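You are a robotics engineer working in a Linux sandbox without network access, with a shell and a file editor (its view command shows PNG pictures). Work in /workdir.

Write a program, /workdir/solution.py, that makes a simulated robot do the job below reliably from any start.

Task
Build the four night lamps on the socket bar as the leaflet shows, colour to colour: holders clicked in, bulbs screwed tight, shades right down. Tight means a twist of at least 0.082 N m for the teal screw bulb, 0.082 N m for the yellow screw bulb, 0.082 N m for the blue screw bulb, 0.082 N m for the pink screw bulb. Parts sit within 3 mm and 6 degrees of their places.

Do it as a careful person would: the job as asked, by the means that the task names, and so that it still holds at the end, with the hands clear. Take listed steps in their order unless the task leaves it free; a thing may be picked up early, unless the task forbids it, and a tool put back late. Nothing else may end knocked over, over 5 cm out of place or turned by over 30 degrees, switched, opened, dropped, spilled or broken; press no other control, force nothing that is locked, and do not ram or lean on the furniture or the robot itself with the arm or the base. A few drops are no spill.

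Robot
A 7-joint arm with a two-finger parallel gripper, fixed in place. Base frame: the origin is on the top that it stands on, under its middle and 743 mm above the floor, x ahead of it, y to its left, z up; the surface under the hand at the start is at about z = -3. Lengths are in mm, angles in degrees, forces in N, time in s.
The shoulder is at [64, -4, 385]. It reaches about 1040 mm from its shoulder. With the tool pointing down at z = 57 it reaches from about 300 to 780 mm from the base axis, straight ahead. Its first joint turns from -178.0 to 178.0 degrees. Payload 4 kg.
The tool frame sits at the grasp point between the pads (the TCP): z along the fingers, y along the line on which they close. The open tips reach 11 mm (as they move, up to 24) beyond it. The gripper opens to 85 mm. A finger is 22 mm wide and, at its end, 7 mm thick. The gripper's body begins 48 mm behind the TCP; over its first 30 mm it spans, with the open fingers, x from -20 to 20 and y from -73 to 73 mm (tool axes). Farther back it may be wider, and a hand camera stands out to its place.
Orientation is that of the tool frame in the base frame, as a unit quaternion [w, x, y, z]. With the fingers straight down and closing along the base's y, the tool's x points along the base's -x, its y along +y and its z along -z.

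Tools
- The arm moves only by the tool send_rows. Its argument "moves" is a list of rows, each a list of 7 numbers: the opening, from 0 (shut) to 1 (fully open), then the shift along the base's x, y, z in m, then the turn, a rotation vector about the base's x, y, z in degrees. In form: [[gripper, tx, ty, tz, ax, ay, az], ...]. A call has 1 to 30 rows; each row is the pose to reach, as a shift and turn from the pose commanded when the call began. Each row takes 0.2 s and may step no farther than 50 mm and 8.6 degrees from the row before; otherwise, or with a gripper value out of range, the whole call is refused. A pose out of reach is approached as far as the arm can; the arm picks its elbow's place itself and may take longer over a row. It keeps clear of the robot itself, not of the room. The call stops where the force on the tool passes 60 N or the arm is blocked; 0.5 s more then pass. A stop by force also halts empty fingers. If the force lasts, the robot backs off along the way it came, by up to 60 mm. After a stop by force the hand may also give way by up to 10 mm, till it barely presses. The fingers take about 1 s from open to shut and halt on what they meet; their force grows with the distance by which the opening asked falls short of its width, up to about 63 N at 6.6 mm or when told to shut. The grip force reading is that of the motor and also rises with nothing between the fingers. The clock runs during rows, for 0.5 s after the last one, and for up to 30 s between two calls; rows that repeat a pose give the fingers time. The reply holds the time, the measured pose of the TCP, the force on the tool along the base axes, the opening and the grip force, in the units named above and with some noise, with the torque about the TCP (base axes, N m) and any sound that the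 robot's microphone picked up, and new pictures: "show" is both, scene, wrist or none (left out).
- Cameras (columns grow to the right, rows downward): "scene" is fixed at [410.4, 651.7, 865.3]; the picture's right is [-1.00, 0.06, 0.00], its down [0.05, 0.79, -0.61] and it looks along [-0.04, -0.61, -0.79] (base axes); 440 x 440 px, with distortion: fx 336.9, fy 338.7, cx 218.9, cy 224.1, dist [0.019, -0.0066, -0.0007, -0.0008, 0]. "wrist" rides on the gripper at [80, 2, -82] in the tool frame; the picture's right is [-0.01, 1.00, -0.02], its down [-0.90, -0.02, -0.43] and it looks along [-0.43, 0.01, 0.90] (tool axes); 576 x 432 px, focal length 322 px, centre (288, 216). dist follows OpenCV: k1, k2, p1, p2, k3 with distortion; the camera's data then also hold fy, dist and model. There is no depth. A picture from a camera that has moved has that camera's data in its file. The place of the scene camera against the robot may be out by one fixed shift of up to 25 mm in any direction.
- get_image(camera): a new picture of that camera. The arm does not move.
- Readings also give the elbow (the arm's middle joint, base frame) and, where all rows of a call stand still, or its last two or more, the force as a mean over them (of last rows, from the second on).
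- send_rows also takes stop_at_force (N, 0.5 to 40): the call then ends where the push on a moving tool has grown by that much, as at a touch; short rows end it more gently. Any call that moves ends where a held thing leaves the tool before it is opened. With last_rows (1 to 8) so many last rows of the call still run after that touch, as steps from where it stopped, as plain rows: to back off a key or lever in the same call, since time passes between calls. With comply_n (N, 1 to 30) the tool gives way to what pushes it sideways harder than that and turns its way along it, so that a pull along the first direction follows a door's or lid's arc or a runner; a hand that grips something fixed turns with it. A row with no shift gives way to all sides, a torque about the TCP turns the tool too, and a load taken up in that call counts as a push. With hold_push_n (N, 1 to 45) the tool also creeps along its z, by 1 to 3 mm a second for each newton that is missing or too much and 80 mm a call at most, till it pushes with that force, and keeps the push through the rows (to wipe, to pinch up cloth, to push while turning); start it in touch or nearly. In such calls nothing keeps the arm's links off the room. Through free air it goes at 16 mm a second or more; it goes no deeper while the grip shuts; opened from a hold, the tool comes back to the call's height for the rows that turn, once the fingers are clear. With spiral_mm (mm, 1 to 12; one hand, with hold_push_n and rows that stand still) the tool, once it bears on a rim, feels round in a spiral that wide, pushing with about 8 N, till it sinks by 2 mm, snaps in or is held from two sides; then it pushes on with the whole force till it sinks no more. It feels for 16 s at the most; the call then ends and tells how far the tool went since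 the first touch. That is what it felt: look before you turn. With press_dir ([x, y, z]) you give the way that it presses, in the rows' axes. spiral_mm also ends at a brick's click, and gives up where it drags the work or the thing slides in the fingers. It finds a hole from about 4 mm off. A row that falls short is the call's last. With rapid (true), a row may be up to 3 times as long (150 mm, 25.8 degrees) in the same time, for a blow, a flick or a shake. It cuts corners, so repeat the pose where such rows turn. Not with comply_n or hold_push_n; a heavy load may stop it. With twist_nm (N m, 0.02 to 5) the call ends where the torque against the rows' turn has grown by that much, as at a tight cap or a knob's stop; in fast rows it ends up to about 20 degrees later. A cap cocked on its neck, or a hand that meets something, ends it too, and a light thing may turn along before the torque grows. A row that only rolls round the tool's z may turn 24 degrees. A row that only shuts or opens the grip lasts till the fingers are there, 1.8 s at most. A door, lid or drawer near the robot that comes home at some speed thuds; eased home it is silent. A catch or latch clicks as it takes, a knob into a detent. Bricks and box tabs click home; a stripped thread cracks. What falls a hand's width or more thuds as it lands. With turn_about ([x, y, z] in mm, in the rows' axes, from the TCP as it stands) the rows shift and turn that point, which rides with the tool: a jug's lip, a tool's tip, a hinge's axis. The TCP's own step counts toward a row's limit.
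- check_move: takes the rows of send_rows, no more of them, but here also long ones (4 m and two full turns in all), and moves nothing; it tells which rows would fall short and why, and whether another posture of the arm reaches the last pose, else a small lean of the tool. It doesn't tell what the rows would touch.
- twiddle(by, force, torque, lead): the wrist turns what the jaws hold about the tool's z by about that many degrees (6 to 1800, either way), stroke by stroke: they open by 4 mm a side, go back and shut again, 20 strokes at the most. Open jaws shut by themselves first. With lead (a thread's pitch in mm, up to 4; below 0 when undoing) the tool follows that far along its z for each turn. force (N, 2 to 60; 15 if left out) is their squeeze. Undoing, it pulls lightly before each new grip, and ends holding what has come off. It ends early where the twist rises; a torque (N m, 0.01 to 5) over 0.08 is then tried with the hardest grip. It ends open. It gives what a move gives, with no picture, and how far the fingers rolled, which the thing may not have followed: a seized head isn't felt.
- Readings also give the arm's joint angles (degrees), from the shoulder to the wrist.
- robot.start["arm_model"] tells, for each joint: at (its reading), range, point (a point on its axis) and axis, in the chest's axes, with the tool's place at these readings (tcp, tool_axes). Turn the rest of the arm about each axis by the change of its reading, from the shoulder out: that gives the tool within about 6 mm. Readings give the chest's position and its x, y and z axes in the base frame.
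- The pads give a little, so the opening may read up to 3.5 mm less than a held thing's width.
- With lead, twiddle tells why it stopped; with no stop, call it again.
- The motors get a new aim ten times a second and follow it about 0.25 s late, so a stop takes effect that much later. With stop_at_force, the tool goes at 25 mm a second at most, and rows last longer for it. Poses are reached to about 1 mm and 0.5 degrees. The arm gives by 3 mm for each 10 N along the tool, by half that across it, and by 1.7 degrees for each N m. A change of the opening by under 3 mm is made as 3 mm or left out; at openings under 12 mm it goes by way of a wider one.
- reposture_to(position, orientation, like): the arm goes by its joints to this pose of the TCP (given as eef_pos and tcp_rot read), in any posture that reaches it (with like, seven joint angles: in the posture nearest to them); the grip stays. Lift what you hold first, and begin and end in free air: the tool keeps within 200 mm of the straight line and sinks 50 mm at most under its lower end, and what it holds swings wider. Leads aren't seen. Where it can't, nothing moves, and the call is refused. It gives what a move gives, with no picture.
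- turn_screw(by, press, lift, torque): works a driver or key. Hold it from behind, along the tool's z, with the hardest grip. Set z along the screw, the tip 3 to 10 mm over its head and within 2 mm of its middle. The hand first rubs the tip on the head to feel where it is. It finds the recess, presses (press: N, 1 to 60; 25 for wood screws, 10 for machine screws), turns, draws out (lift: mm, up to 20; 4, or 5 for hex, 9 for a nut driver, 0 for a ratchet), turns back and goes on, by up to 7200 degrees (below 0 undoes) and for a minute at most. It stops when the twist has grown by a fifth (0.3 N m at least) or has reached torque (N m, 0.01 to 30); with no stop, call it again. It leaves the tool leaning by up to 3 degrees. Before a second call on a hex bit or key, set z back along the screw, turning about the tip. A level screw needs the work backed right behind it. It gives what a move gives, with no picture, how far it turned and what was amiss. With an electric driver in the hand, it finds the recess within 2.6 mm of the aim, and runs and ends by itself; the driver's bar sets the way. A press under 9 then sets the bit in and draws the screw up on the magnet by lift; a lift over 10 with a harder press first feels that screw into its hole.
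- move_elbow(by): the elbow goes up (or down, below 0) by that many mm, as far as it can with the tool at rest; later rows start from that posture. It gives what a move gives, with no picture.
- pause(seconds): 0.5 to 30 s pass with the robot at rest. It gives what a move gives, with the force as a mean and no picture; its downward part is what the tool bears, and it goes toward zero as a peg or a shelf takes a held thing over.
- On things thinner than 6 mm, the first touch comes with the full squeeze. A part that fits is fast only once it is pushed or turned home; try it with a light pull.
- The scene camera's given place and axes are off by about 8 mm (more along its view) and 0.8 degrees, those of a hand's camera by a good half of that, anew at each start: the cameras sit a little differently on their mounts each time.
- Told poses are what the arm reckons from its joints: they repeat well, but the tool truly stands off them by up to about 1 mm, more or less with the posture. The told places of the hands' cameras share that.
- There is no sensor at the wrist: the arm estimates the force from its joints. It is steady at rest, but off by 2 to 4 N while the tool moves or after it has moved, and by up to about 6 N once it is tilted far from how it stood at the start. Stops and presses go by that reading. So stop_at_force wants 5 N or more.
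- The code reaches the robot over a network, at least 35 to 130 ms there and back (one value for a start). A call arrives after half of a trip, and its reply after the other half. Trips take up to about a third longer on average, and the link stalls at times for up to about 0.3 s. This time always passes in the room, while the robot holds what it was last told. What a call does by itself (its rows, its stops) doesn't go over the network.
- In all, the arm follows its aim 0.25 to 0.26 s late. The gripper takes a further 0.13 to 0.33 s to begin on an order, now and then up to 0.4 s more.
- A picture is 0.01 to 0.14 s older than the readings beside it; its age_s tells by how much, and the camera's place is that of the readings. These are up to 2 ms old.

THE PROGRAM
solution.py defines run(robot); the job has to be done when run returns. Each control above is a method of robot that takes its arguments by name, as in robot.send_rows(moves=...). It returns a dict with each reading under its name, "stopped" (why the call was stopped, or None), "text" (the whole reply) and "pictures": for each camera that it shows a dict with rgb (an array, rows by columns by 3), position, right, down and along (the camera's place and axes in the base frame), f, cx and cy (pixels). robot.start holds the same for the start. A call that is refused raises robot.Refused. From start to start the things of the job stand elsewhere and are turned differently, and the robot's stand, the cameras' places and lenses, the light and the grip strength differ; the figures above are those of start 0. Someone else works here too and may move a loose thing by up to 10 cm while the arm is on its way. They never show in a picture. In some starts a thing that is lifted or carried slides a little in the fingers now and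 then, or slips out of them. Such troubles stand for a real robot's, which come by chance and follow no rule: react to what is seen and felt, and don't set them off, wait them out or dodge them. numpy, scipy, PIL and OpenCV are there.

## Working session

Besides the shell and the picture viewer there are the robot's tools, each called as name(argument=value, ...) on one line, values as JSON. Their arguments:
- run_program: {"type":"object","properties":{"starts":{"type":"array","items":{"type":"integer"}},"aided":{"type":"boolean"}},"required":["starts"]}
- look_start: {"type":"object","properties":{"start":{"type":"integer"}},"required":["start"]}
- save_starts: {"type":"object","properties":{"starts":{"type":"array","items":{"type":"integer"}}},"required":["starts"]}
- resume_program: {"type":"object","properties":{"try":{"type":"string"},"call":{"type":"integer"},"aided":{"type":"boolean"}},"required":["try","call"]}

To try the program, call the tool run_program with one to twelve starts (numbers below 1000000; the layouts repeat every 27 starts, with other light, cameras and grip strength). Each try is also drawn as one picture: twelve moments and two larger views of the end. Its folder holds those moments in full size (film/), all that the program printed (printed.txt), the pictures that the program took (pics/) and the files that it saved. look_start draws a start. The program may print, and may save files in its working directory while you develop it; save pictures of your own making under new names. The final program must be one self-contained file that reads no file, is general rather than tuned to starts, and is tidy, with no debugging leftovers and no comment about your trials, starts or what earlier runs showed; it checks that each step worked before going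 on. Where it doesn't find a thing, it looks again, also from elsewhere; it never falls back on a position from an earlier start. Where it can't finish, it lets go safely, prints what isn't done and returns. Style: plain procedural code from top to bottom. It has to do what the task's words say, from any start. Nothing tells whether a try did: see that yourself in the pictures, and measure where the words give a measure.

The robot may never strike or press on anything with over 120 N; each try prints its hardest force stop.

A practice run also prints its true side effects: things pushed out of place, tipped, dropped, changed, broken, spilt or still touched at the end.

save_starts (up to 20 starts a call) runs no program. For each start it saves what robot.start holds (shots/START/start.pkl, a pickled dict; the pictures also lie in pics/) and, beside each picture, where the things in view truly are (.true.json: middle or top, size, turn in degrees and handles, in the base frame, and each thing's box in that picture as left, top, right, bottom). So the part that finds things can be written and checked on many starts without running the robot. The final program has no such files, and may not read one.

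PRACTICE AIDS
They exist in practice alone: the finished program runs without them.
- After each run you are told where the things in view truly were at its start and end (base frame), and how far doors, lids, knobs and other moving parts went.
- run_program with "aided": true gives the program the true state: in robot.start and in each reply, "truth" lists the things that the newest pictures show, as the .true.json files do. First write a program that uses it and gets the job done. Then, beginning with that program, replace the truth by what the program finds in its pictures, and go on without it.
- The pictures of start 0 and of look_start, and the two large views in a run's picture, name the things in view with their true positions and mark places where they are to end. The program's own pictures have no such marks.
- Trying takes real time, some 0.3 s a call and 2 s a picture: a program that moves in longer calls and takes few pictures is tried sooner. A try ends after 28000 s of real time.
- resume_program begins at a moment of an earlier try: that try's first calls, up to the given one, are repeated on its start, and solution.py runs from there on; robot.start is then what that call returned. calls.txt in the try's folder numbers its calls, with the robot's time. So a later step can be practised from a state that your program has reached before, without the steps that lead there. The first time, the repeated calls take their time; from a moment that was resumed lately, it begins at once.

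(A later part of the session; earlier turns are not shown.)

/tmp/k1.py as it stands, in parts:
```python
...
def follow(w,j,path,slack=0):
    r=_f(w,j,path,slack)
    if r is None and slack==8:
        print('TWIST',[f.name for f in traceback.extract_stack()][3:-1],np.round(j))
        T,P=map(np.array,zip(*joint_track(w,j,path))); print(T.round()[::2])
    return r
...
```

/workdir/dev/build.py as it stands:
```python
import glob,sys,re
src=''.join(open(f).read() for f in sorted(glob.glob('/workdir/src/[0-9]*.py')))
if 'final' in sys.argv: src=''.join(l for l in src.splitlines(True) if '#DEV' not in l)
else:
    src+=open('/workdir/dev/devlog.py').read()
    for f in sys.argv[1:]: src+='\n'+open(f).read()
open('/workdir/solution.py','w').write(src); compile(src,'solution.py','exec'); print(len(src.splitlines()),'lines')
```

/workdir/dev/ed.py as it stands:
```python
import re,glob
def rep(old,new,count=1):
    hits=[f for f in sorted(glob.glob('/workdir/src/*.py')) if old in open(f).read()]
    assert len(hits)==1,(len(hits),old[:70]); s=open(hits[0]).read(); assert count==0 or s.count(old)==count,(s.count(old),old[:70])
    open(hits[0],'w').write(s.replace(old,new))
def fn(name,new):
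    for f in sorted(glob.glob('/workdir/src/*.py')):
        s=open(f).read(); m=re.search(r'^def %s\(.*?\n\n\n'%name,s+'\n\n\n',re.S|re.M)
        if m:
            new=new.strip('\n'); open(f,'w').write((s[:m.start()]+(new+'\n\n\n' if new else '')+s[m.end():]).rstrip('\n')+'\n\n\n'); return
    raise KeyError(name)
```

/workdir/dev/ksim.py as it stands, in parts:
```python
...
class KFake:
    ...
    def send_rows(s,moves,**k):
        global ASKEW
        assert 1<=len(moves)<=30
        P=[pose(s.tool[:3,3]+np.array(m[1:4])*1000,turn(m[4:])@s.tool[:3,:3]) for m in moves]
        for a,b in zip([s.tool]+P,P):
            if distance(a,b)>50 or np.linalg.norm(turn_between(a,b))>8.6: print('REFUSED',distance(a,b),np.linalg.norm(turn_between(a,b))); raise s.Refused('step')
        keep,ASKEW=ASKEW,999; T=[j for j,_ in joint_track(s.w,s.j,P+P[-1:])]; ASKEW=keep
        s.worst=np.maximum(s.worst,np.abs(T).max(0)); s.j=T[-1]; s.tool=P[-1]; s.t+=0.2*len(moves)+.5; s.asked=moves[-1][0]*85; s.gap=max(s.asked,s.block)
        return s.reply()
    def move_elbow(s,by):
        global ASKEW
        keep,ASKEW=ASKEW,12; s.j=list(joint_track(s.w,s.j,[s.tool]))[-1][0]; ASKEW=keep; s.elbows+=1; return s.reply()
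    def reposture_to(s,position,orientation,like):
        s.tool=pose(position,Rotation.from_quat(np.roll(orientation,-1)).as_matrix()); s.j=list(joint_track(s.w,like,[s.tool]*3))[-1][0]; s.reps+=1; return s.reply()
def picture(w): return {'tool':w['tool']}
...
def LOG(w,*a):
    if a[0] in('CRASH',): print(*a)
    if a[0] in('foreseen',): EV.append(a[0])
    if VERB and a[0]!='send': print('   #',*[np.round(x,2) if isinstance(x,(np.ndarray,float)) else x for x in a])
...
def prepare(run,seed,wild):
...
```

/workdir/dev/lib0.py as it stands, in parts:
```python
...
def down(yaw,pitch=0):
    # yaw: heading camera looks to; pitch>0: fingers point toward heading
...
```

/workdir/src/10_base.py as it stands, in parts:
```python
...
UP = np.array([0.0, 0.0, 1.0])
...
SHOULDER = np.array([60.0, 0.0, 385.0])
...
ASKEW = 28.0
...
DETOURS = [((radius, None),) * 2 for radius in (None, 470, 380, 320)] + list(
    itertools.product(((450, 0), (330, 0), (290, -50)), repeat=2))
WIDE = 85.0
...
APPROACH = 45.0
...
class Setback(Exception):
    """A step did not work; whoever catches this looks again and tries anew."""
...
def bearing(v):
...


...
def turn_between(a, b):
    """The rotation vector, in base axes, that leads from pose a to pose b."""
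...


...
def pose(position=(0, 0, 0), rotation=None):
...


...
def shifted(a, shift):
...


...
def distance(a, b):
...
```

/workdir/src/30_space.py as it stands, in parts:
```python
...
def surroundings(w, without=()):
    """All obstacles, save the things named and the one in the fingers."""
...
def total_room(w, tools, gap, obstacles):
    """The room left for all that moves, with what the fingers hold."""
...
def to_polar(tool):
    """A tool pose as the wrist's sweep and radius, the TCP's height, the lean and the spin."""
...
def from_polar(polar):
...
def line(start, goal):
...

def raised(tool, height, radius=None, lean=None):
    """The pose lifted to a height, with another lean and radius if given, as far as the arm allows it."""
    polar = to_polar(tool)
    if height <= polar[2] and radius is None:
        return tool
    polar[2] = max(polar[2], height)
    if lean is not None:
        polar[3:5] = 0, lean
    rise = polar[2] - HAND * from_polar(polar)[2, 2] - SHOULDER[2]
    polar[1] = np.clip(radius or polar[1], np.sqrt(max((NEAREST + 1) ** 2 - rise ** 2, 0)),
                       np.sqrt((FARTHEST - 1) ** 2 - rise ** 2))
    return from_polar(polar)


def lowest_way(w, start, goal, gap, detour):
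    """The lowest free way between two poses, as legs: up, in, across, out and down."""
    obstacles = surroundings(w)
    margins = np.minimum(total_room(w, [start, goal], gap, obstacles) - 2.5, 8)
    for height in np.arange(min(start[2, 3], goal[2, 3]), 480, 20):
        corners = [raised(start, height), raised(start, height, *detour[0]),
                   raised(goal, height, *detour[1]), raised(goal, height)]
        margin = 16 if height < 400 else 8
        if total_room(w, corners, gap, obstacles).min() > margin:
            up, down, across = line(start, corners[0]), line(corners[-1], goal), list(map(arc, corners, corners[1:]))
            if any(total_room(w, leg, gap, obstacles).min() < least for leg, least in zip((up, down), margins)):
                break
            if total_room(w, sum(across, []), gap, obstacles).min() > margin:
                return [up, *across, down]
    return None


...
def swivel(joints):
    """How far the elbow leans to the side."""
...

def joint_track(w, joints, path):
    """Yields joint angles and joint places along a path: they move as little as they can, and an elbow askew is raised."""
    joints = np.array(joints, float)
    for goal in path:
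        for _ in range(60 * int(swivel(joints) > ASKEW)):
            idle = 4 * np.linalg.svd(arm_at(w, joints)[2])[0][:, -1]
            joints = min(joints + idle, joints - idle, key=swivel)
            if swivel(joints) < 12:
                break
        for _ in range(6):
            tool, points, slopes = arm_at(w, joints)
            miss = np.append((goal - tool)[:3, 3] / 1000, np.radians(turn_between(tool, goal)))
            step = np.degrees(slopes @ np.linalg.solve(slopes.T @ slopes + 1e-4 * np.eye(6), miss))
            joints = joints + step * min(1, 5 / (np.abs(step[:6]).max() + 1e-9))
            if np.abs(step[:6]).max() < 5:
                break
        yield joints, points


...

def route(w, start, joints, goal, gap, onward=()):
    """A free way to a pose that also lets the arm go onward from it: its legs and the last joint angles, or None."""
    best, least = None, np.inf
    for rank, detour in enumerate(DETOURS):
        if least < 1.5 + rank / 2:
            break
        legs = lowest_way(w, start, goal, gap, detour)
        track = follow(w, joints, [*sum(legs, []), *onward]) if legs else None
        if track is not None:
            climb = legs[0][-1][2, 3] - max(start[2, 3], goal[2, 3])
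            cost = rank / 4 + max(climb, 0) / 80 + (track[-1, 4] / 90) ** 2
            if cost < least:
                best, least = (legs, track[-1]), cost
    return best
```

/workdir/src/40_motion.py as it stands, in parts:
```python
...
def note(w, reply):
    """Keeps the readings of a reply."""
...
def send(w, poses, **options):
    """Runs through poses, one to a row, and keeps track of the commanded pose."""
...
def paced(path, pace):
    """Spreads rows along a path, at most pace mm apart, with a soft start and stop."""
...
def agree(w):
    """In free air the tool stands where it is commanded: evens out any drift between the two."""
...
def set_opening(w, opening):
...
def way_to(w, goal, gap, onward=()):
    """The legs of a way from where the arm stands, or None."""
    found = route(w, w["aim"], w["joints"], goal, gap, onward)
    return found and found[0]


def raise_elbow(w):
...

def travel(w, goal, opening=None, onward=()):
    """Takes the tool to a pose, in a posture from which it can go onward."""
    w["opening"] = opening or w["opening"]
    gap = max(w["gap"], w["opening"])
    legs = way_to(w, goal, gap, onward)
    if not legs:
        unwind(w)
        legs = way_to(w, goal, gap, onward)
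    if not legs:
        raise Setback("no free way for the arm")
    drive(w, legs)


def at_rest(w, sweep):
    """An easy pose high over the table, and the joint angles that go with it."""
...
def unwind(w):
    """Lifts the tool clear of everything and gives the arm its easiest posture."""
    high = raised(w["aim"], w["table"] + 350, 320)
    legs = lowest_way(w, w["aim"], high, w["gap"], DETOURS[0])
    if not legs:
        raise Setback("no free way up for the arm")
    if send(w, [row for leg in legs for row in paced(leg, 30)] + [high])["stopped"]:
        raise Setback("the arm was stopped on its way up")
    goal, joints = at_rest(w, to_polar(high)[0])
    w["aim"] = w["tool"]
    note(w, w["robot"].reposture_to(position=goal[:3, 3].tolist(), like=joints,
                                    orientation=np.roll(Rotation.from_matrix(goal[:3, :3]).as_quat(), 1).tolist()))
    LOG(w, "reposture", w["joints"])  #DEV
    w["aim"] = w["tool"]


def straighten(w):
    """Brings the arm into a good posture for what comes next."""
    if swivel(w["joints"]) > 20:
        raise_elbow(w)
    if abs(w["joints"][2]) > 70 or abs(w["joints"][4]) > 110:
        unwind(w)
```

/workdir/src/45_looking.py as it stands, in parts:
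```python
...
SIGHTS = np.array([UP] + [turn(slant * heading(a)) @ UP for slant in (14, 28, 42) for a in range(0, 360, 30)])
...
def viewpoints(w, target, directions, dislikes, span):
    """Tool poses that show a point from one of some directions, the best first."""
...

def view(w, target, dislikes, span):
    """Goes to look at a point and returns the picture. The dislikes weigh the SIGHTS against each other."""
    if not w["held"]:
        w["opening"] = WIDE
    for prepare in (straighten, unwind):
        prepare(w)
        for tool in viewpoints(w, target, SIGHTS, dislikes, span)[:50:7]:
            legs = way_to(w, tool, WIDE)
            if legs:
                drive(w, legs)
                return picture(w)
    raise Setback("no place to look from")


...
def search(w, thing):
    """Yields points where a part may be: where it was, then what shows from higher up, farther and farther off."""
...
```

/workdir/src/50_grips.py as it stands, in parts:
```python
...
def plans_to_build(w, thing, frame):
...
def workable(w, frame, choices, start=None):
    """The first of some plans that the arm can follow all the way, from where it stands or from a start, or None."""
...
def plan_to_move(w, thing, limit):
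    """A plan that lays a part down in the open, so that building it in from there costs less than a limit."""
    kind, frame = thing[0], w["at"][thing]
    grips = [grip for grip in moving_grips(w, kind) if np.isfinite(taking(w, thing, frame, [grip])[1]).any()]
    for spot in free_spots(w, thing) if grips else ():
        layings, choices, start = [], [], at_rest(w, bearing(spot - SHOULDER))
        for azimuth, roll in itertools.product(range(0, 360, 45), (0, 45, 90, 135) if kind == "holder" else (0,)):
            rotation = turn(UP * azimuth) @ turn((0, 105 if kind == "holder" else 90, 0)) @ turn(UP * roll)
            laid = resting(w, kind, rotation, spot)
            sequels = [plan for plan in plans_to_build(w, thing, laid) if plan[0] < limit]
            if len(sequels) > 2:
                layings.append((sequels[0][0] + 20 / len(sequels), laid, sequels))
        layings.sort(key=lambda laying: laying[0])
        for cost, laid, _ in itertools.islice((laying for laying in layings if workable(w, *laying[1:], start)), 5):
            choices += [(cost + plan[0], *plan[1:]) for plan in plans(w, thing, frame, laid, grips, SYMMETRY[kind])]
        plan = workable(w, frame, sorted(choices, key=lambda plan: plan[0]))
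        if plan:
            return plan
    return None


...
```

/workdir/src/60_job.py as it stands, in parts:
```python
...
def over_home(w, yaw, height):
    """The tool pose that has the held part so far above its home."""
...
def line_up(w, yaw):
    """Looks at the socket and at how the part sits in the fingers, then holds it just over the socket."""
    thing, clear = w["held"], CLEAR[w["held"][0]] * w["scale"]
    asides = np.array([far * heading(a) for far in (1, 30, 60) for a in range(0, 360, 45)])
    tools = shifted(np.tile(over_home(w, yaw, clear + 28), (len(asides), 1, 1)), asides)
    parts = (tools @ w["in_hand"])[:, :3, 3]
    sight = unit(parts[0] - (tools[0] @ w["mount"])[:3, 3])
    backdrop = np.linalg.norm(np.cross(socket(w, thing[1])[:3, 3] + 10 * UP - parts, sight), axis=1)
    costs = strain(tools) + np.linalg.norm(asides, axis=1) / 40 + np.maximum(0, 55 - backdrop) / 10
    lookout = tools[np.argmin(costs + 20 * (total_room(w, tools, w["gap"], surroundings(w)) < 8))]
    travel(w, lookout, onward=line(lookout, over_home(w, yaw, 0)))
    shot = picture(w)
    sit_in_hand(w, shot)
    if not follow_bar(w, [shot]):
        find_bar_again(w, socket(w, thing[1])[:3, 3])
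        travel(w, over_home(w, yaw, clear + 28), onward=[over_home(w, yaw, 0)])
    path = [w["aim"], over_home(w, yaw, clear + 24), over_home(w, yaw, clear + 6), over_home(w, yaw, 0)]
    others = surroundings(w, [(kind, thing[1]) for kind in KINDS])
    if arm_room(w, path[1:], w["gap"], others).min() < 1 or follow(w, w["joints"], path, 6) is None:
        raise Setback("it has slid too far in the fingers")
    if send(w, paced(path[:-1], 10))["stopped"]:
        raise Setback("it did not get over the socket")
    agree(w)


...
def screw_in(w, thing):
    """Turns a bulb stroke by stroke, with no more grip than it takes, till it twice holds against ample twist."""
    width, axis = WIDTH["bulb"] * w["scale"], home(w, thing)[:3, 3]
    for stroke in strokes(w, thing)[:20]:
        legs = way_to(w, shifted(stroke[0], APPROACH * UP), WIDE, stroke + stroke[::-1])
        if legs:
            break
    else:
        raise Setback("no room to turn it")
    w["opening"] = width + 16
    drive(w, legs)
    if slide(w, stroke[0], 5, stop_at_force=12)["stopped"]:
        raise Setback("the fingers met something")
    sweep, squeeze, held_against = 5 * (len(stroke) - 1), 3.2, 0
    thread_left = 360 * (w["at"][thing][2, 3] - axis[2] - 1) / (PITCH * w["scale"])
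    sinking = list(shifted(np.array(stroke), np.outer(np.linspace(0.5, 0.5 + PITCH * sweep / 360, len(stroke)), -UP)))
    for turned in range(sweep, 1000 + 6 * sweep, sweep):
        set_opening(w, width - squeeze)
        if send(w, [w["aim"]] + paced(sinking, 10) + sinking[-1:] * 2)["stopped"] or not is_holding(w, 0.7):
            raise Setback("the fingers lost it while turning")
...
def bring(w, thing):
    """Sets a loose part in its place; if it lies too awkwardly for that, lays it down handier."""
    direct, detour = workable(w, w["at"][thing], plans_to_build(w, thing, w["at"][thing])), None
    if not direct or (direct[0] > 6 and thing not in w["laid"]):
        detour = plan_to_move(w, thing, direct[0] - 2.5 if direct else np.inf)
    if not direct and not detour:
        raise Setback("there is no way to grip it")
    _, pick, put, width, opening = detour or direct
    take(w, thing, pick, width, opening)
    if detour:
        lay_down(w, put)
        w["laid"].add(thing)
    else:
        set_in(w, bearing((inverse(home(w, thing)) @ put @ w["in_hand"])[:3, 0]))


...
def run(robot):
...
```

```bash
cd /workdir && cat > /tmp/e.py <<'EOF'
exec(open('/workdir/dev/ed.py').read())
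s=open('/workdir/src/40_motion.py').read(); m=re.search(r'^def paced\(.*?\n\n\n',s,re.S|re.M); P=m.group(0); fn('paced','')
rep('def raised(tool',P+'def raised(tool')
fn('route','''
def route(w, start, joints, goal, gap, onward=()):
    """A free way to a pose that also lets the arm go onward from it: its rows and the last joint angles, or None."""
    best, least = None, np.inf
    for rank, detour in enumerate(DETOURS):
        if least < 1.5 + rank / 2:
            break
        rows = lowest_way(w, start, goal, gap, detour)
        track = follow(w, joints, [*rows, *onward]) if rows else None
        if track is not None:
            climb = max(row[2, 3] for row in rows) - max(start[2, 3], goal[2, 3])
            whirl = np.abs(np.diff(track[:, 4], prepend=joints[4])).max()
            cost = rank / 4 + max(climb, 0) / 80 + (track[-1, 4] / 90) ** 2 + max(whirl - 25, 0) / 12
            if cost < least:
                best, least = (rows, track[-1]), cost
    return best
''')
rep('''    """The lowest free way between two poses, as legs: up, in, across, out and down."""''','''    """The lowest free way between two poses, as rows: up, in, across, out and down."""''')
rep('''                return [up, *across, down]''','''                return [row for leg in (up, *across, down) for row in paced(leg, 28 if w["held"] else 42)] + [goal]''')
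rep('''    """The legs of a way from''','''    """The rows of a way from''')
fn('drive','''
def drive(w, rows, onward):
    """Follows a way through free air, with halts to see to the joints. Tells whether they let it get to the end."""
    while rows:
        track = follow(w, w["joints"], [*rows, *onward], 8)
        if track is None:
            return False
        straight = np.abs(track[:, 5]) < 16
        halts = [swivel(track[i]) > ASKEW or (straight[:i].any() and not straight[i]) for i in range(len(rows) - 1)]
        count = 1 + np.argmax(halts + [True])
        reply = send(w, rows[:count])
        LOG(w, "foreseen", track[count - 1].round()) if np.abs(track[count - 1] - w["joints"]).max() > 8 else 0  #DEV
        if reply["stopped"] or distance(w["tool"], w["aim"]) > 12 or np.linalg.norm(turn_between(w["tool"], w["aim"])) > 4:
            w["aim"] = w["tool"]
            raise Setback("the arm did not get there (%s)" % (reply["stopped"] or "out of reach").split(";")[0])
        if max(swivel(track[count - 1]), swivel(w["joints"])) > ASKEW:
            raise_elbow(w)
        rows = rows[count:]
    agree(w)
    return True
''')
fn('travel','')
rep('def straighten(w):','''def travel(w, goal, opening=None, onward=()):
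    """Takes the tool to a pose, in a posture from which it can go onward."""
    w["opening"] = opening or w["opening"]
    for attempt in range(4):
        rows = way_to(w, goal, max(w["gap"], w["opening"]), onward)
        if rows and drive(w, rows, onward):
            return
        LOG(w, "replanning", bool(rows))  #DEV
        if not rows or attempt == 1:
            unwind(w)
    raise Setback("no free way for the arm")


def straighten(w):''')
rep('''    legs = lowest_way(w, w["aim"], high, w["gap"], DETOURS[0])
    if not legs:
        raise Setback("no free way up for the arm")
    if send(w, [row for leg in legs for row in paced(leg, 30)] + [high])["stopped"]:''','''    rows = lowest_way(w, w["aim"], high, w["gap"], DETOURS[0])
    if not rows:
        raise Setback("no free way up for the arm")
    if send(w, rows)["stopped"]:''')
rep('''            legs = way_to(w, tool, WIDE)
            if legs:
                drive(w, legs)
                return''','''            if way_to(w, tool, WIDE):
                travel(w, tool)
                return''')
rep('''        legs = way_to(w, shifted(stroke[0], APPROACH * UP), WIDE, stroke + stroke[::-1])
        if legs:
            break
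    else:
        raise Setback("no room to turn it")
    w["opening"] = width + 16
    drive(w, legs)
''','''        if way_to(w, shifted(stroke[0], APPROACH * UP), WIDE, stroke + stroke[::-1]):
            break
    else:
        raise Setback("no room to turn it")
    travel(w, shifted(stroke[0], APPROACH * UP), width + 16, stroke + stroke[::-1])
''')
EOF
python3 /tmp/e.py; sed -i "s/if a\[0\] in('foreseen',)/if a[0] in('foreseen','replanning')/" dev/ksim.py; grep -n "legs" src/*; export OMP_NUM_THREADS=1 OPENBLAS_NUM_THREADS=1; (timeout 570 python3 dev/ksim.py 0 '[0]' 31 32 36 39 42 45 > /tmp/a.txt 2>&1 &  timeout 570 python3 dev/ksim.py 0 '[0]' 46 47 48 50 51 52 >/tmp/b.txt 2>&1; wait); cat /tmp/a.txt /tmp/b.txt
```

```text
== 31 0
All four lamps are built.
   t897 calls 450 elbows 17 reps 1 cpu 103 [109.  87.  43. 142. 133. 107. 122.] ['laid blue holder', 'laid teal bulb', 'laid blue bulb', 'laid blue bulb', 'laid blue bulb']
== 32 0
All four lamps are built.
   t846 calls 419 elbows 14 reps 1 cpu 49 [124.  78.  41. 143. 105. 107. 165.] ['laid yellow holder', 'laid blue bulb', 'laid pink bulb']
== 36 0
blue holder: no free way for the arm
All four lamps are built.
   t987 calls 477 elbows 14 reps 8 cpu 66 [135.  90.  79. 141. 161. 109. 152.] ['replanning', 'replanning', 'replanning', 'replanning', 'laid blue holder', 'laid teal bulb', 'replanning', 'laid blue bulb', 'laid pink bulb']
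== 39 0
yellow holder: no free way up for the arm
yellow holder: no free way up for the arm
yellow holder: no free way up for the arm
yellow holder: no free way up for the arm
yellow holder: no free way up for the arm
yellow holder: no free way up for the arm
yellow holder: no free way up for the arm
teal holder: no free way up for the arm
teal holder: no free way up for the arm
teal holder: no free way up for the arm
teal holder: no free way up for the arm
teal holder: no free way up for the arm
teal holder: no free way up for the arm
teal holder: no free way up for the arm
teal holder: no free way up for the arm
blue holder: no free way up for the arm
blue holder: no free way up for the arm
blue holder: no free way up for the arm
blue holder: no free way up for the arm
blue holder: no free way up for the arm
blue holder: no free way up for the arm
blue holder: no free way up for the arm
blue holder: no free way up for the arm
pink holder: no free way up for the arm
pink holder: no free way up for the arm
pink holder: no free way up for the arm
pink holder: no free way up for the arm
pink holder: no free way up for the arm
pink holder: no free way up for the arm
pink holder: no free way up for the arm
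pink holder: no free way up for the arm
yellow holder: no free way up for the arm
yellow holder: no free way up for the arm
yellow holder: no free way up for the arm
yellow holder: no free way up for the arm
yellow holder: no free way up for the arm
yellow holder: no free way up for the arm
yellow holder: no free way up for the arm
yellow holder: no free way up for the arm
teal holder: no free way up for the arm
teal holder: no free way up for the arm
teal holder: no free way up for the arm
teal holder: no free way up for the arm
teal holder: no free way up for the arm
teal holder: no free way up for the arm
teal holder: no free way up for the arm
teal holder: no free way up for the arm
blue holder: no free way up for the arm
blue holder: no free way up for the arm
blue holder: no free way up for the arm
blue holder: no free way up for the arm
blue holder: no free way up for the arm
blue holder: no free way up for the arm
blue holder: no free way up for the arm
blue holder: no free way up for the arm
pink holder: no free way up for the arm
pink holder: no free way up for the arm
pink holder: no free way up for the arm
pink holder: no free way up for the arm
pink holder: no free way up for the arm
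pink holder: no free way up for the arm
pink holder: no free way up for the arm
pink holder: no free way up for the arm
standing back: no free way up for the arm
standing back: no free way up for the arm
standing back: no free way up for the arm
Not done: teal holder, yellow holder, blue holder, pink holder, teal bulb, yellow bulb, blue bulb, pink bulb, teal shade, yellow shade, blue shade, pink shade
   FAILED teal holder [335. 376.  38.] [-0.01 -0.01  1.  ] bar [-247.   -2.   12.] rack [ 39. -29.  41.]
   FAILED yellow holder [125. 445.  15.] [ 0.68 -0.68 -0.26] bar [-279. -220.  -12.] rack [  14. -248.   18.]
   FAILED blue holder [279. 388.  38.] [-0.01 -0.    1.  ] bar [-249.  -59.   12.] rack [ 39. -86.  41.]
   FAILED pink holder [391. 365.  38.] [-0.01  0.    1.  ] bar [-245.   56.   12.] rack [39. 29. 41.]
   t38 calls 24 elbows 2 reps 0 cpu 18 [ 85.  69.  36. 135. 150.  86.  76.] ['laid yellow holder']
== 42 0
All four lamps are built.
   t822 calls 415 elbows 15 reps 2 cpu 32 [126.  82.  45. 142. 137.  95.  81.] ['laid teal bulb', 'laid pink bulb']
== 45 0
All four lamps are built.
   t937 calls 465 elbows 20 reps 2 cpu 45 [139.  87.  74. 140. 157.  96. 117.] ['laid yellow holder', 'laid teal bulb', 'laid blue bulb', 'laid pink bulb']
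== 46 0
All four lamps are built.
   t902 calls 444 elbows 14 reps 4 cpu 65 [110.  82.  43. 142. 155.  90. 155.] ['laid yellow holder', 'laid blue holder', 'laid teal bulb', 'laid blue bulb', 'replanning']
== 47 0
teal holder: no free way up for the arm
teal holder: no free way up for the arm
teal holder: no free way up for the arm
teal holder: no free way up for the arm
teal holder: no free way up for the arm
teal holder: no free way up for the arm
teal holder: no free way up for the arm
teal holder: no free way up for the arm
blue holder: no free way up for the arm
blue holder: no free way up for the arm
blue holder: no free way up for the arm
blue holder: no free way up for the arm
blue holder: no free way up for the arm
blue holder: no free way up for the arm
blue holder: no free way up for the arm
blue holder: no free way up for the arm
pink holder: no free way up for the arm
pink holder: no free way up for the arm
pink holder: no free way up for the arm
pink holder: no free way up for the arm
pink holder: no free way up for the arm
pink holder: no free way up for the arm
pink holder: no free way up for the arm
pink holder: no free way up for the arm
teal holder: no free way up for the arm
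teal holder: no free way up for the arm
teal holder: no free way up for the arm
teal holder: no free way up for the arm
teal holder: no free way up for the arm
teal holder: no free way up for the arm
teal holder: no free way up for the arm
teal holder: no free way up for the arm
blue holder: no free way up for the arm
blue holder: no free way up for the arm
blue holder: no free way up for the arm
blue holder: no free way up for the arm
blue holder: no free way up for the arm
blue holder: no free way up for the arm
blue holder: no free way up for the arm
blue holder: no free way up for the arm
pink holder: no free way up for the arm
pink holder: no free way up for the arm
pink holder: no free way up for the arm
pink holder: no free way up for the arm
pink holder: no free way up for the arm
pink holder: no free way up for the arm
pink holder: no free way up for the arm
pink holder: no free way up for the arm
yellow bulb: no free way up for the arm
yellow bulb: no free way up for the arm
yellow bulb: no free way up for the arm
yellow bulb: no free way up for the arm
yellow bulb: no free way up for the arm
yellow bulb: no free way up for the arm
yellow bulb: no free way up for the arm
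yellow bulb: no free way up for the arm
yellow bulb: no free way up for the arm
yellow bulb: no free way up for the arm
yellow bulb: no free way up for the arm
yellow bulb: no free way up for the arm
yellow bulb: no free way up for the arm
yellow bulb: no free way up for the arm
yellow bulb: no free way up for the arm
yellow bulb: no free way up for the arm
standing back: no free way up for the arm
standing back: no free way up for the arm
standing back: no free way up for the arm
Not done: teal holder, blue holder, pink holder, teal bulb, yellow bulb, blue bulb, pink bulb, teal shade, yellow shade, blue shade, pink shade
   FAILED teal holder [263. 302.  41.] [-0. -0.  1.] bar [-254.   -2.   13.] rack [ 41. -30.  44.]
   FAILED blue holder [203. 302.  41.] [-0.  0.  1.] bar [-261.  -61.   13.] rack [ 41. -91.  44.]
   FAILED pink holder [323. 303.  42.] [-0.01 -0.01  1.  ] bar [-248.   58.   13.] rack [41. 30. 44.]
   FAILED yellow bulb [202. 383.  44.] [0. 0. 1.] bar [-341.  -52.   15.] rack [-41. -91.  46.]
   t91 calls 51 elbows 7 reps 0 cpu 18 [ 95.  82.  39. 138. 129. 100. 143.] ['laid yellow holder']
== 48 0
All four lamps are built.
   t816 calls 418 elbows 24 reps 1 cpu 47 [147.  80.  44. 140. 120.  75. 140.] ['laid blue holder', 'laid blue bulb']
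== 50 0
All four lamps are built.
   t866 calls 436 elbows 18 reps 1 cpu 47 [149.  85.  46. 141. 102.  90. 146.] ['laid yellow holder', 'laid teal bulb', 'laid pink bulb']
== 51 0
All four lamps are built.
   t865 calls 418 elbows 16 reps 1 cpu 43 [ 95.  88.  51. 143.  77. 107. 153.] ['laid yellow holder', 'laid blue bulb', 'laid pink bulb']
== 52 0
All four lamps are built.
   t957 calls 479 elbows 20 reps 4 cpu 70 [113.  85.  79. 141. 177. 111. 172.] ['laid yellow holder', 'replanning', 'laid teal bulb', 'laid blue bulb', 'replanning', 'laid pink bulb']
```

```bash
cd /workdir && cat > /tmp/e.py <<'EOF'
exec(open('/workdir/dev/ed.py').read())
fn('at_rest','''
def at_rest(w, near):
    """An easy pose high over the table on the side where a pose lies, and the joint angles that go with it."""
    sweep = float(np.clip(bearing(near[:3, 3] - SHOULDER), -60, 50))
    return from_polar((sweep, 320, w["table"] + 350, 0, -20, 0)), [sweep, 6, 0, 114, 0, 40, 0]
''')
fn('unwind','''
def unwind(w, near):
    """Takes the tool high over the table, turned as the joints allow, and gives the arm its easiest posture there."""
    for side, kept in itertools.product((near, w["aim"]), (6, 5, 3)):
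        goal, joints = at_rest(w, side)
        rows = way_to(w, from_polar([*to_polar(goal)[:kept], *to_polar(w["aim"])[kept:]]), max(w["gap"], w["opening"]))
        if rows and drive(w, rows):
            break
    else:
        raise Setback("no free way up for the arm")
    if np.abs(np.subtract(w["joints"], joints)).max() > 15:
        note(w, w["robot"].reposture_to(position=goal[:3, 3].tolist(), like=joints,
                                        orientation=np.roll(Rotation.from_matrix(goal[:3, :3]).as_quat(), 1).tolist()))
        LOG(w, "reposture", w["joints"])  #DEV
        w["aim"] = w["tool"]
''')
rep('def drive(w, rows, onward):','def drive(w, rows, onward=()):')
rep('''        if not rows or attempt == 1:
            unwind(w)
''','''        if not rows or attempt == 1:
            unwind(w, goal)
''')
rep('''> 110:
        unwind(w)''','''> 110:
        unwind(w, w["aim"])''')
fn('view','''
def view(w, target, dislikes, span):
    """Goes to look at a point and returns the picture. The dislikes weigh the SIGHTS against each other."""
    for _ in range(2):
        for tool in viewpoints(w, target, SIGHTS, dislikes, span)[:50:7]:
            if way_to(w, tool, max(w["gap"], w["opening"])):
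                travel(w, tool)
                if not w["held"] and w["opening"] < WIDE:
                    set_opening(w, WIDE)
                return picture(w)
        unwind(w, pose(target))
    raise Setback("no place to look from")
''')
rep('''    unwind(w)
    raise Setback("no place to lay it down")''','''    unwind(w, w["aim"])
    raise Setback("no place to lay it down")''')
rep('''    unwind(w)
    w["upset"] = False''','''    unwind(w, w["aim"])
    w["upset"] = False''')
rep('''at_rest(w, bearing(spot - SHOULDER))''','''at_rest(w, pose(spot))''')
rep('''    direct, detour = workable(w, w["at"][thing], plans_to_build(w, thing, w["at"][thing])), None
''','''    frame, detour = w["at"][thing], None
    choices = plans_to_build(w, thing, frame)
    direct = workable(w, frame, choices) or workable(w, frame, choices, at_rest(w, frame))
''')
rep('''        plan = workable(w, frame, sorted(choices, key=lambda plan: plan[0]))
''','''        choices.sort(key=lambda plan: plan[0])
        plan = workable(w, frame, choices) or workable(w, frame, choices, at_rest(w, frame))
''')
EOF
python3 /tmp/e.py; cat > dev/k2.sh <<'EOF'
#!/bin/bash
export OMP_NUM_THREADS=1 OPENBLAS_NUM_THREADS=1
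python3 /workdir/dev/ksim.py $1 "$2" 31 32 36 39 42 45 > /tmp/a.txt 2>&1 &
python3 /workdir/dev/ksim.py $1 "$2" 46 47 48 50 51 52 >/tmp/b.txt 2>&1; wait
cat /tmp/a.txt /tmp/b.txt | grep -v "All four" | uniq -c | sed "s/^ *1 //; s/'laid /L/g; s/'replanning'/R/g; s/[',]//g" | cut -c1-170
EOF
chmod +x dev/k2.sh; dev/k2.sh 0 '[0]'
```

```text
== 31 0
   t869 calls 441 elbows 12 reps 1 cpu 45 [108.  87.  52. 142. 132. 109. 138.] [Lblue holder Lteal bulb Lblue bulb]
== 32 0
   t890 calls 437 elbows 6 reps 0 cpu 51 [134.  86.  59. 143. 239. 109. 256.] [Lyellow holder Lblue bulb Lpink bulb]
== 36 0
blue holder: no free way for the arm
   t976 calls 487 elbows 13 reps 2 cpu 62 [ 96.  90.  60. 141. 118. 109. 159.] [R R R R Lblue holder Lteal bulb R Lblue bulb Lpink bulb]
== 39 0
   t948 calls 488 elbows 16 reps 0 cpu 69 [133.  85.  56. 144. 135. 101. 160.] [Lyellow holder Lteal bulb foreseen Lblue bulb Lpink bulb]
== 42 0
   t838 calls 426 elbows 10 reps 1 cpu 33 [126.  82.  56. 142. 119.  95.  79.] [Lteal bulb Lpink bulb]
== 45 0
   t950 calls 479 elbows 13 reps 0 cpu 47 [ 96.  86.  43. 142. 108.  95. 113.] [Lyellow holder Lteal bulb Lblue bulb Lpink bulb]
== 46 0
   t921 calls 458 elbows 11 reps 2 cpu 62 [110.  83.  41. 142. 156.  90. 143.] [Lyellow holder Lblue holder Lteal bulb Lblue bulb]
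== 47 0
   t855 calls 414 elbows 8 reps 0 cpu 26 [ 98.  82.  44. 141. 103. 100. 143.] [Lyellow holder]
== 48 0
   t833 calls 435 elbows 20 reps 1 cpu 46 [148.  79.  50. 140.  94.  75. 147.] [Lblue holder Lblue bulb foreseen]
== 50 0
   t879 calls 452 elbows 13 reps 0 cpu 46 [123.  84.  48. 141. 103.  88. 147.] [Lyellow holder Lteal bulb Lpink bulb]
== 51 0
   t881 calls 434 elbows 13 reps 0 cpu 41 [ 98.  88.  51. 143.  79. 107. 153.] [Lyellow holder Lblue bulb Lpink bulb foreseen]
== 52 0
   t978 calls 485 elbows 8 reps 2 cpu 71 [ 98.  87.  74. 141. 142. 112. 143.] [Lyellow holder Lteal bulb Lblue bulb R Lpink bulb]
```

```bash
cd /workdir && export OMP_NUM_THREADS=1 OPENBLAS_NUM_THREADS=1; cat > /tmp/k1.py <<'EOF'
import sys; __name__='x'
exec(open('/workdir/dev/ksim.py').read())
H=[]
def LOG(w,*a):
    H.append((' '.join(f.name for f in traceback.extract_stack()[3:-1]),str(a[:2]),np.round(w['joints']),to_polar(w['aim']).round()))
    global N
    if (sys.argv[1]=='32' and np.abs(w['joints']).max()>176 or a[0]=='replanning') and N<int(sys.argv[2]):
        N+=1
        for h in H[-6:]: print(*h)
        print(); H.clear()
N=0
W=prepare(sys.argv[1],0,0); print(W['robot'].start['arm_model']['range']); new_world=lambda robot:W; find_the_work=lambda w:True; run(W['robot'])
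EOF
python3 /tmp/k1.py 32 2 > /tmp/a.txt & python3 /tmp/k1.py 36 3; wait; cat /tmp/a.txt
```

```text
[[-175.0, 175.0], [-126.0, 126.0], [-175.0, 175.0], [2.0, 145.0], [-175.0, 175.0], [-117.0, 117.0], [-175.0, 175.0]]
bring take take ('last look', 1.0) [ 72.  86.  -3.  20.   1. 109.  18.] [ 72. 722.  77.   2.  35.  19.]
bring take take slide send ('send', 11) [ 73.  90.  -3.  18.   1. 107.  18.] [ 73. 720.  33.   2.  35.  18.]
bring take take set_opening send ('send', 1) [ 73.  90.  -3.  18.   1. 107.  18.] [ 73. 720.  33.   2.  35.  18.]
bring take take send ('send', 1) [ 73.  90.  -3.  18.   1. 107.  18.] [ 73. 720.  33.   2.  35.  18.]
bring take take slide send ('send', 7) [ 72.  85.  -4.  22.   1. 108.  17.] [ 73. 720.  78.   2.  35.  18.]
bring set_in set_in line_up travel ('replanning', False) [ 72.  85.  -4.  22.   1. 108.  17.] [ 73. 720.  78.   2.  35.  18.]

bring set_in set_in line_up travel unwind drive send ('send', 18) [ 45.   7.  10. 115.  -3.  38.   3.] [ 36. 320. 347.   0. -20.   0.]
bring set_in set_in line_up travel ('replanning', False) [ 45.   7.  10. 115.  -3.  38.   3.] [ 36. 320. 347.  -0. -20.   0.]

bring set_in set_in line_up travel unwind drive send ('send', 1) [ 45.   7.  10. 115.  -3.  38.   3.] [ 36. 320. 347.   0. -20.   0.]
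bring set_in set_in line_up travel ('replanning', False) [ 45.   7.  10. 115.  -3.  38.   3.] [ 36. 320. 347.   0. -20.   0.]

blue holder: no free way for the arm
All four lamps are built.
[[-175.0, 175.0], [-126.0, 126.0], [-175.0, 175.0], [2.0, 145.0], [-175.0, 175.0], [-117.0, 117.0], [-175.0, 175.0]]
inspect look_around view travel drive send ('send', 17) [-40.  32.  21. 123.  15.  21.  46.] [-55. 358. 168. -16.  -6.  57.]
inspect look_around view travel drive send ('send', 10) [-81.  47.   6.  89. -18.  64.  54.] [-85. 526. 160.  13.  18.  42.]
inspect look_around view travel drive send ('send', 9) [-124.   43.  -27.  138. -108.   15.  129.] [-104.  277.  138.   33.   -7.   21.]
bring workable ('plan', np.float64(0.25614760292900296)) [-124.   43.  -27.  138. -108.   15.  129.] [-104.  277.  138.   33.   -7.   21.]
bring take take travel drive send ('send', 1) [-134.   50.  -46.  134.  -93.   -4.  115.] [-102.  296.  134.   30.   -5.   20.]
bring take take travel drive raise_elbow ('elbow', [-128.40673529149313, 45.98279047116517, -37.029578182103826, 134.3438370954774, -261.3161490503557, -4.378749431473293, 281.8084331399354]) [-128.   46.  -37.  134. -261.   -4.  282.] [-102.  296.  134.   30.   -5.   20.]

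bring take take travel drive send ('send', 6) [ -65.   47.   16.  103. -208.  -42.  218.] [-75. 468. 105.   7.   7.  14.]

All four lamps are built.
```

```bash
cd /workdir && cat > /tmp/e.py <<'EOF'
exec(open('/workdir/dev/ed.py').read())
rep('''def joint_track(''','''def is_askew(joints, limit=ASKEW):
    """Whether the elbow wants raising; with a straight wrist that would only whirl the hand's joints."""
    return swivel(joints) > limit and abs(joints[5]) > 20


def joint_track(''')
rep('60 * int(swivel(joints) > ASKEW)','60 * int(is_askew(joints))')
rep('[swivel(track[i]) > ASKEW or (','[is_askew(track[i]) or (')
rep('if max(swivel(track[count - 1]), swivel(w["joints"])) > ASKEW:','if is_askew(track[count - 1]) or is_askew(w["joints"]):')
rep('if swivel(w["joints"]) > 20:','if is_askew(w["joints"], 20):')
rep('''    lookout = tools[np.argmin(costs + 20 * (total_room(w, tools, w["gap"], surroundings(w)) < 8))]
    travel(w, lookout, onward=line(lookout, over_home(w, yaw, 0)))
''','''    costs += 20 * (total_room(w, tools, w["gap"], surroundings(w)) < 8)
    for lookout in [*tools[np.argsort(costs)[:5]], over_home(w, yaw, max(70, clear + 28))]:
        if way_to(w, lookout, w["gap"], line(lookout, over_home(w, yaw, 0))):
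            break
    travel(w, lookout, onward=line(lookout, over_home(w, yaw, 0)))
''')
EOF
python3 /tmp/e.py; python3 - <<'EOF'
s=open('/workdir/dev/ksim.py').read()
s=s.replace("keep,ASKEW=ASKEW,999;","is_askew.__defaults__=(999,);").replace("keep,ASKEW=ASKEW,12;","is_askew.__defaults__=(12,);").replace("ASKEW=keep","is_askew.__defaults__=(ASKEW,)")
open('/workdir/dev/ksim.py','w').write(s)
EOF
python3 dev/build.py && python3 dev/flakes.py | grep -v "unused local"; dev/k2.sh 0 '[1]'
```

```text
1811 lines
unused ['run', 'wall']
longest 130
== 31 1
   t838 calls 428 elbows 9 reps 2 cpu 43 [112.  92.  46. 143.  79.  94. 162.] [Lblue holder R Lteal bulb Lblue bulb]
== 32 1
   t905 calls 461 elbows 11 reps 0 cpu 62 [124.  88.  64. 142. 136.  90. 127.] [Lyellow holder Lteal bulb Lblue bulb Lpink bulb]
== 36 1
     14 blue bulb: there is no way to grip it
Not done: blue bulb blue shade
   FAILED blue bulb [466. 563.  10.] [ 0.46 -0.87 -0.17] bar [-364.  107.  -18.] rack [-75.  63.  13.]
   t856 calls 435 elbows 6 reps 3 cpu 88 [ 96.  78.  54. 140.  69.  99. 153.] [Lblue holder Lteal bulb]
== 39 1
     14 teal bulb: there is no way to grip it
Not done: teal bulb teal shade
   FAILED teal bulb [407. 403.  10.] [ 0.93 -0.31 -0.17] bar [-285.   65.  -17.] rack [-2. 36. 12.]
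   t895 calls 481 elbows 17 reps 14 cpu 97 [139.  83.  50. 140.  78.  91. 136.] [Lyellow holder Lblue bulb Lpink bulb]
== 42 1
   t894 calls 450 elbows 12 reps 1 cpu 51 [125.  91.  66. 142. 181.  97. 143.] [Lyellow holder Lteal bulb Lblue bulb Lpink bulb]
== 45 1
     14 yellow holder: there is no way to grip it
Not done: yellow holder yellow bulb yellow shade
   FAILED yellow holder [552. 396.  13.] [ 0.92 -0.3  -0.26] bar [-229.  182.  -13.] rack [ 63. 151.  17.]
   t937 calls 480 elbows 12 reps 8 cpu 80 [ 96.  82.  46. 140. 114.  97. 114.] [Lteal bulb Lpink bulb]
== 46 1
   t873 calls 442 elbows 10 reps 3 cpu 50 [125.  83.  58. 142. 156.  93. 142.] [Lyellow holder Lblue holder Lteal bulb]
== 47 1
   t880 calls 426 elbows 8 reps 0 cpu 33 [110.  83.  42. 142.  97. 101. 140.] [Lyellow holder Lpink bulb]
== 48 1
   t877 calls 439 elbows 12 reps 0 cpu 56 [147.  79.  48. 140. 100.  83. 144.] [Lyellow holder Lblue holder Lblue bulb]
== 50 1
   t876 calls 446 elbows 9 reps 0 cpu 42 [151.  82.  77. 141. 152.  94. 156.] [Lyellow holder Lteal bulb foreseen foreseen Lblue bulb]
== 51 1
   t852 calls 422 elbows 14 reps 0 cpu 30 [ 95.  84.  51. 143.  79. 100. 154.] [Lyellow holder Lblue bulb foreseen]
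== 52 1
   t961 calls 496 elbows 14 reps 1 cpu 63 [100.  80.  53. 141.  72.  94. 157.] [Lyellow holder Lteal bulb Lblue bulb Lpink bulb]
```

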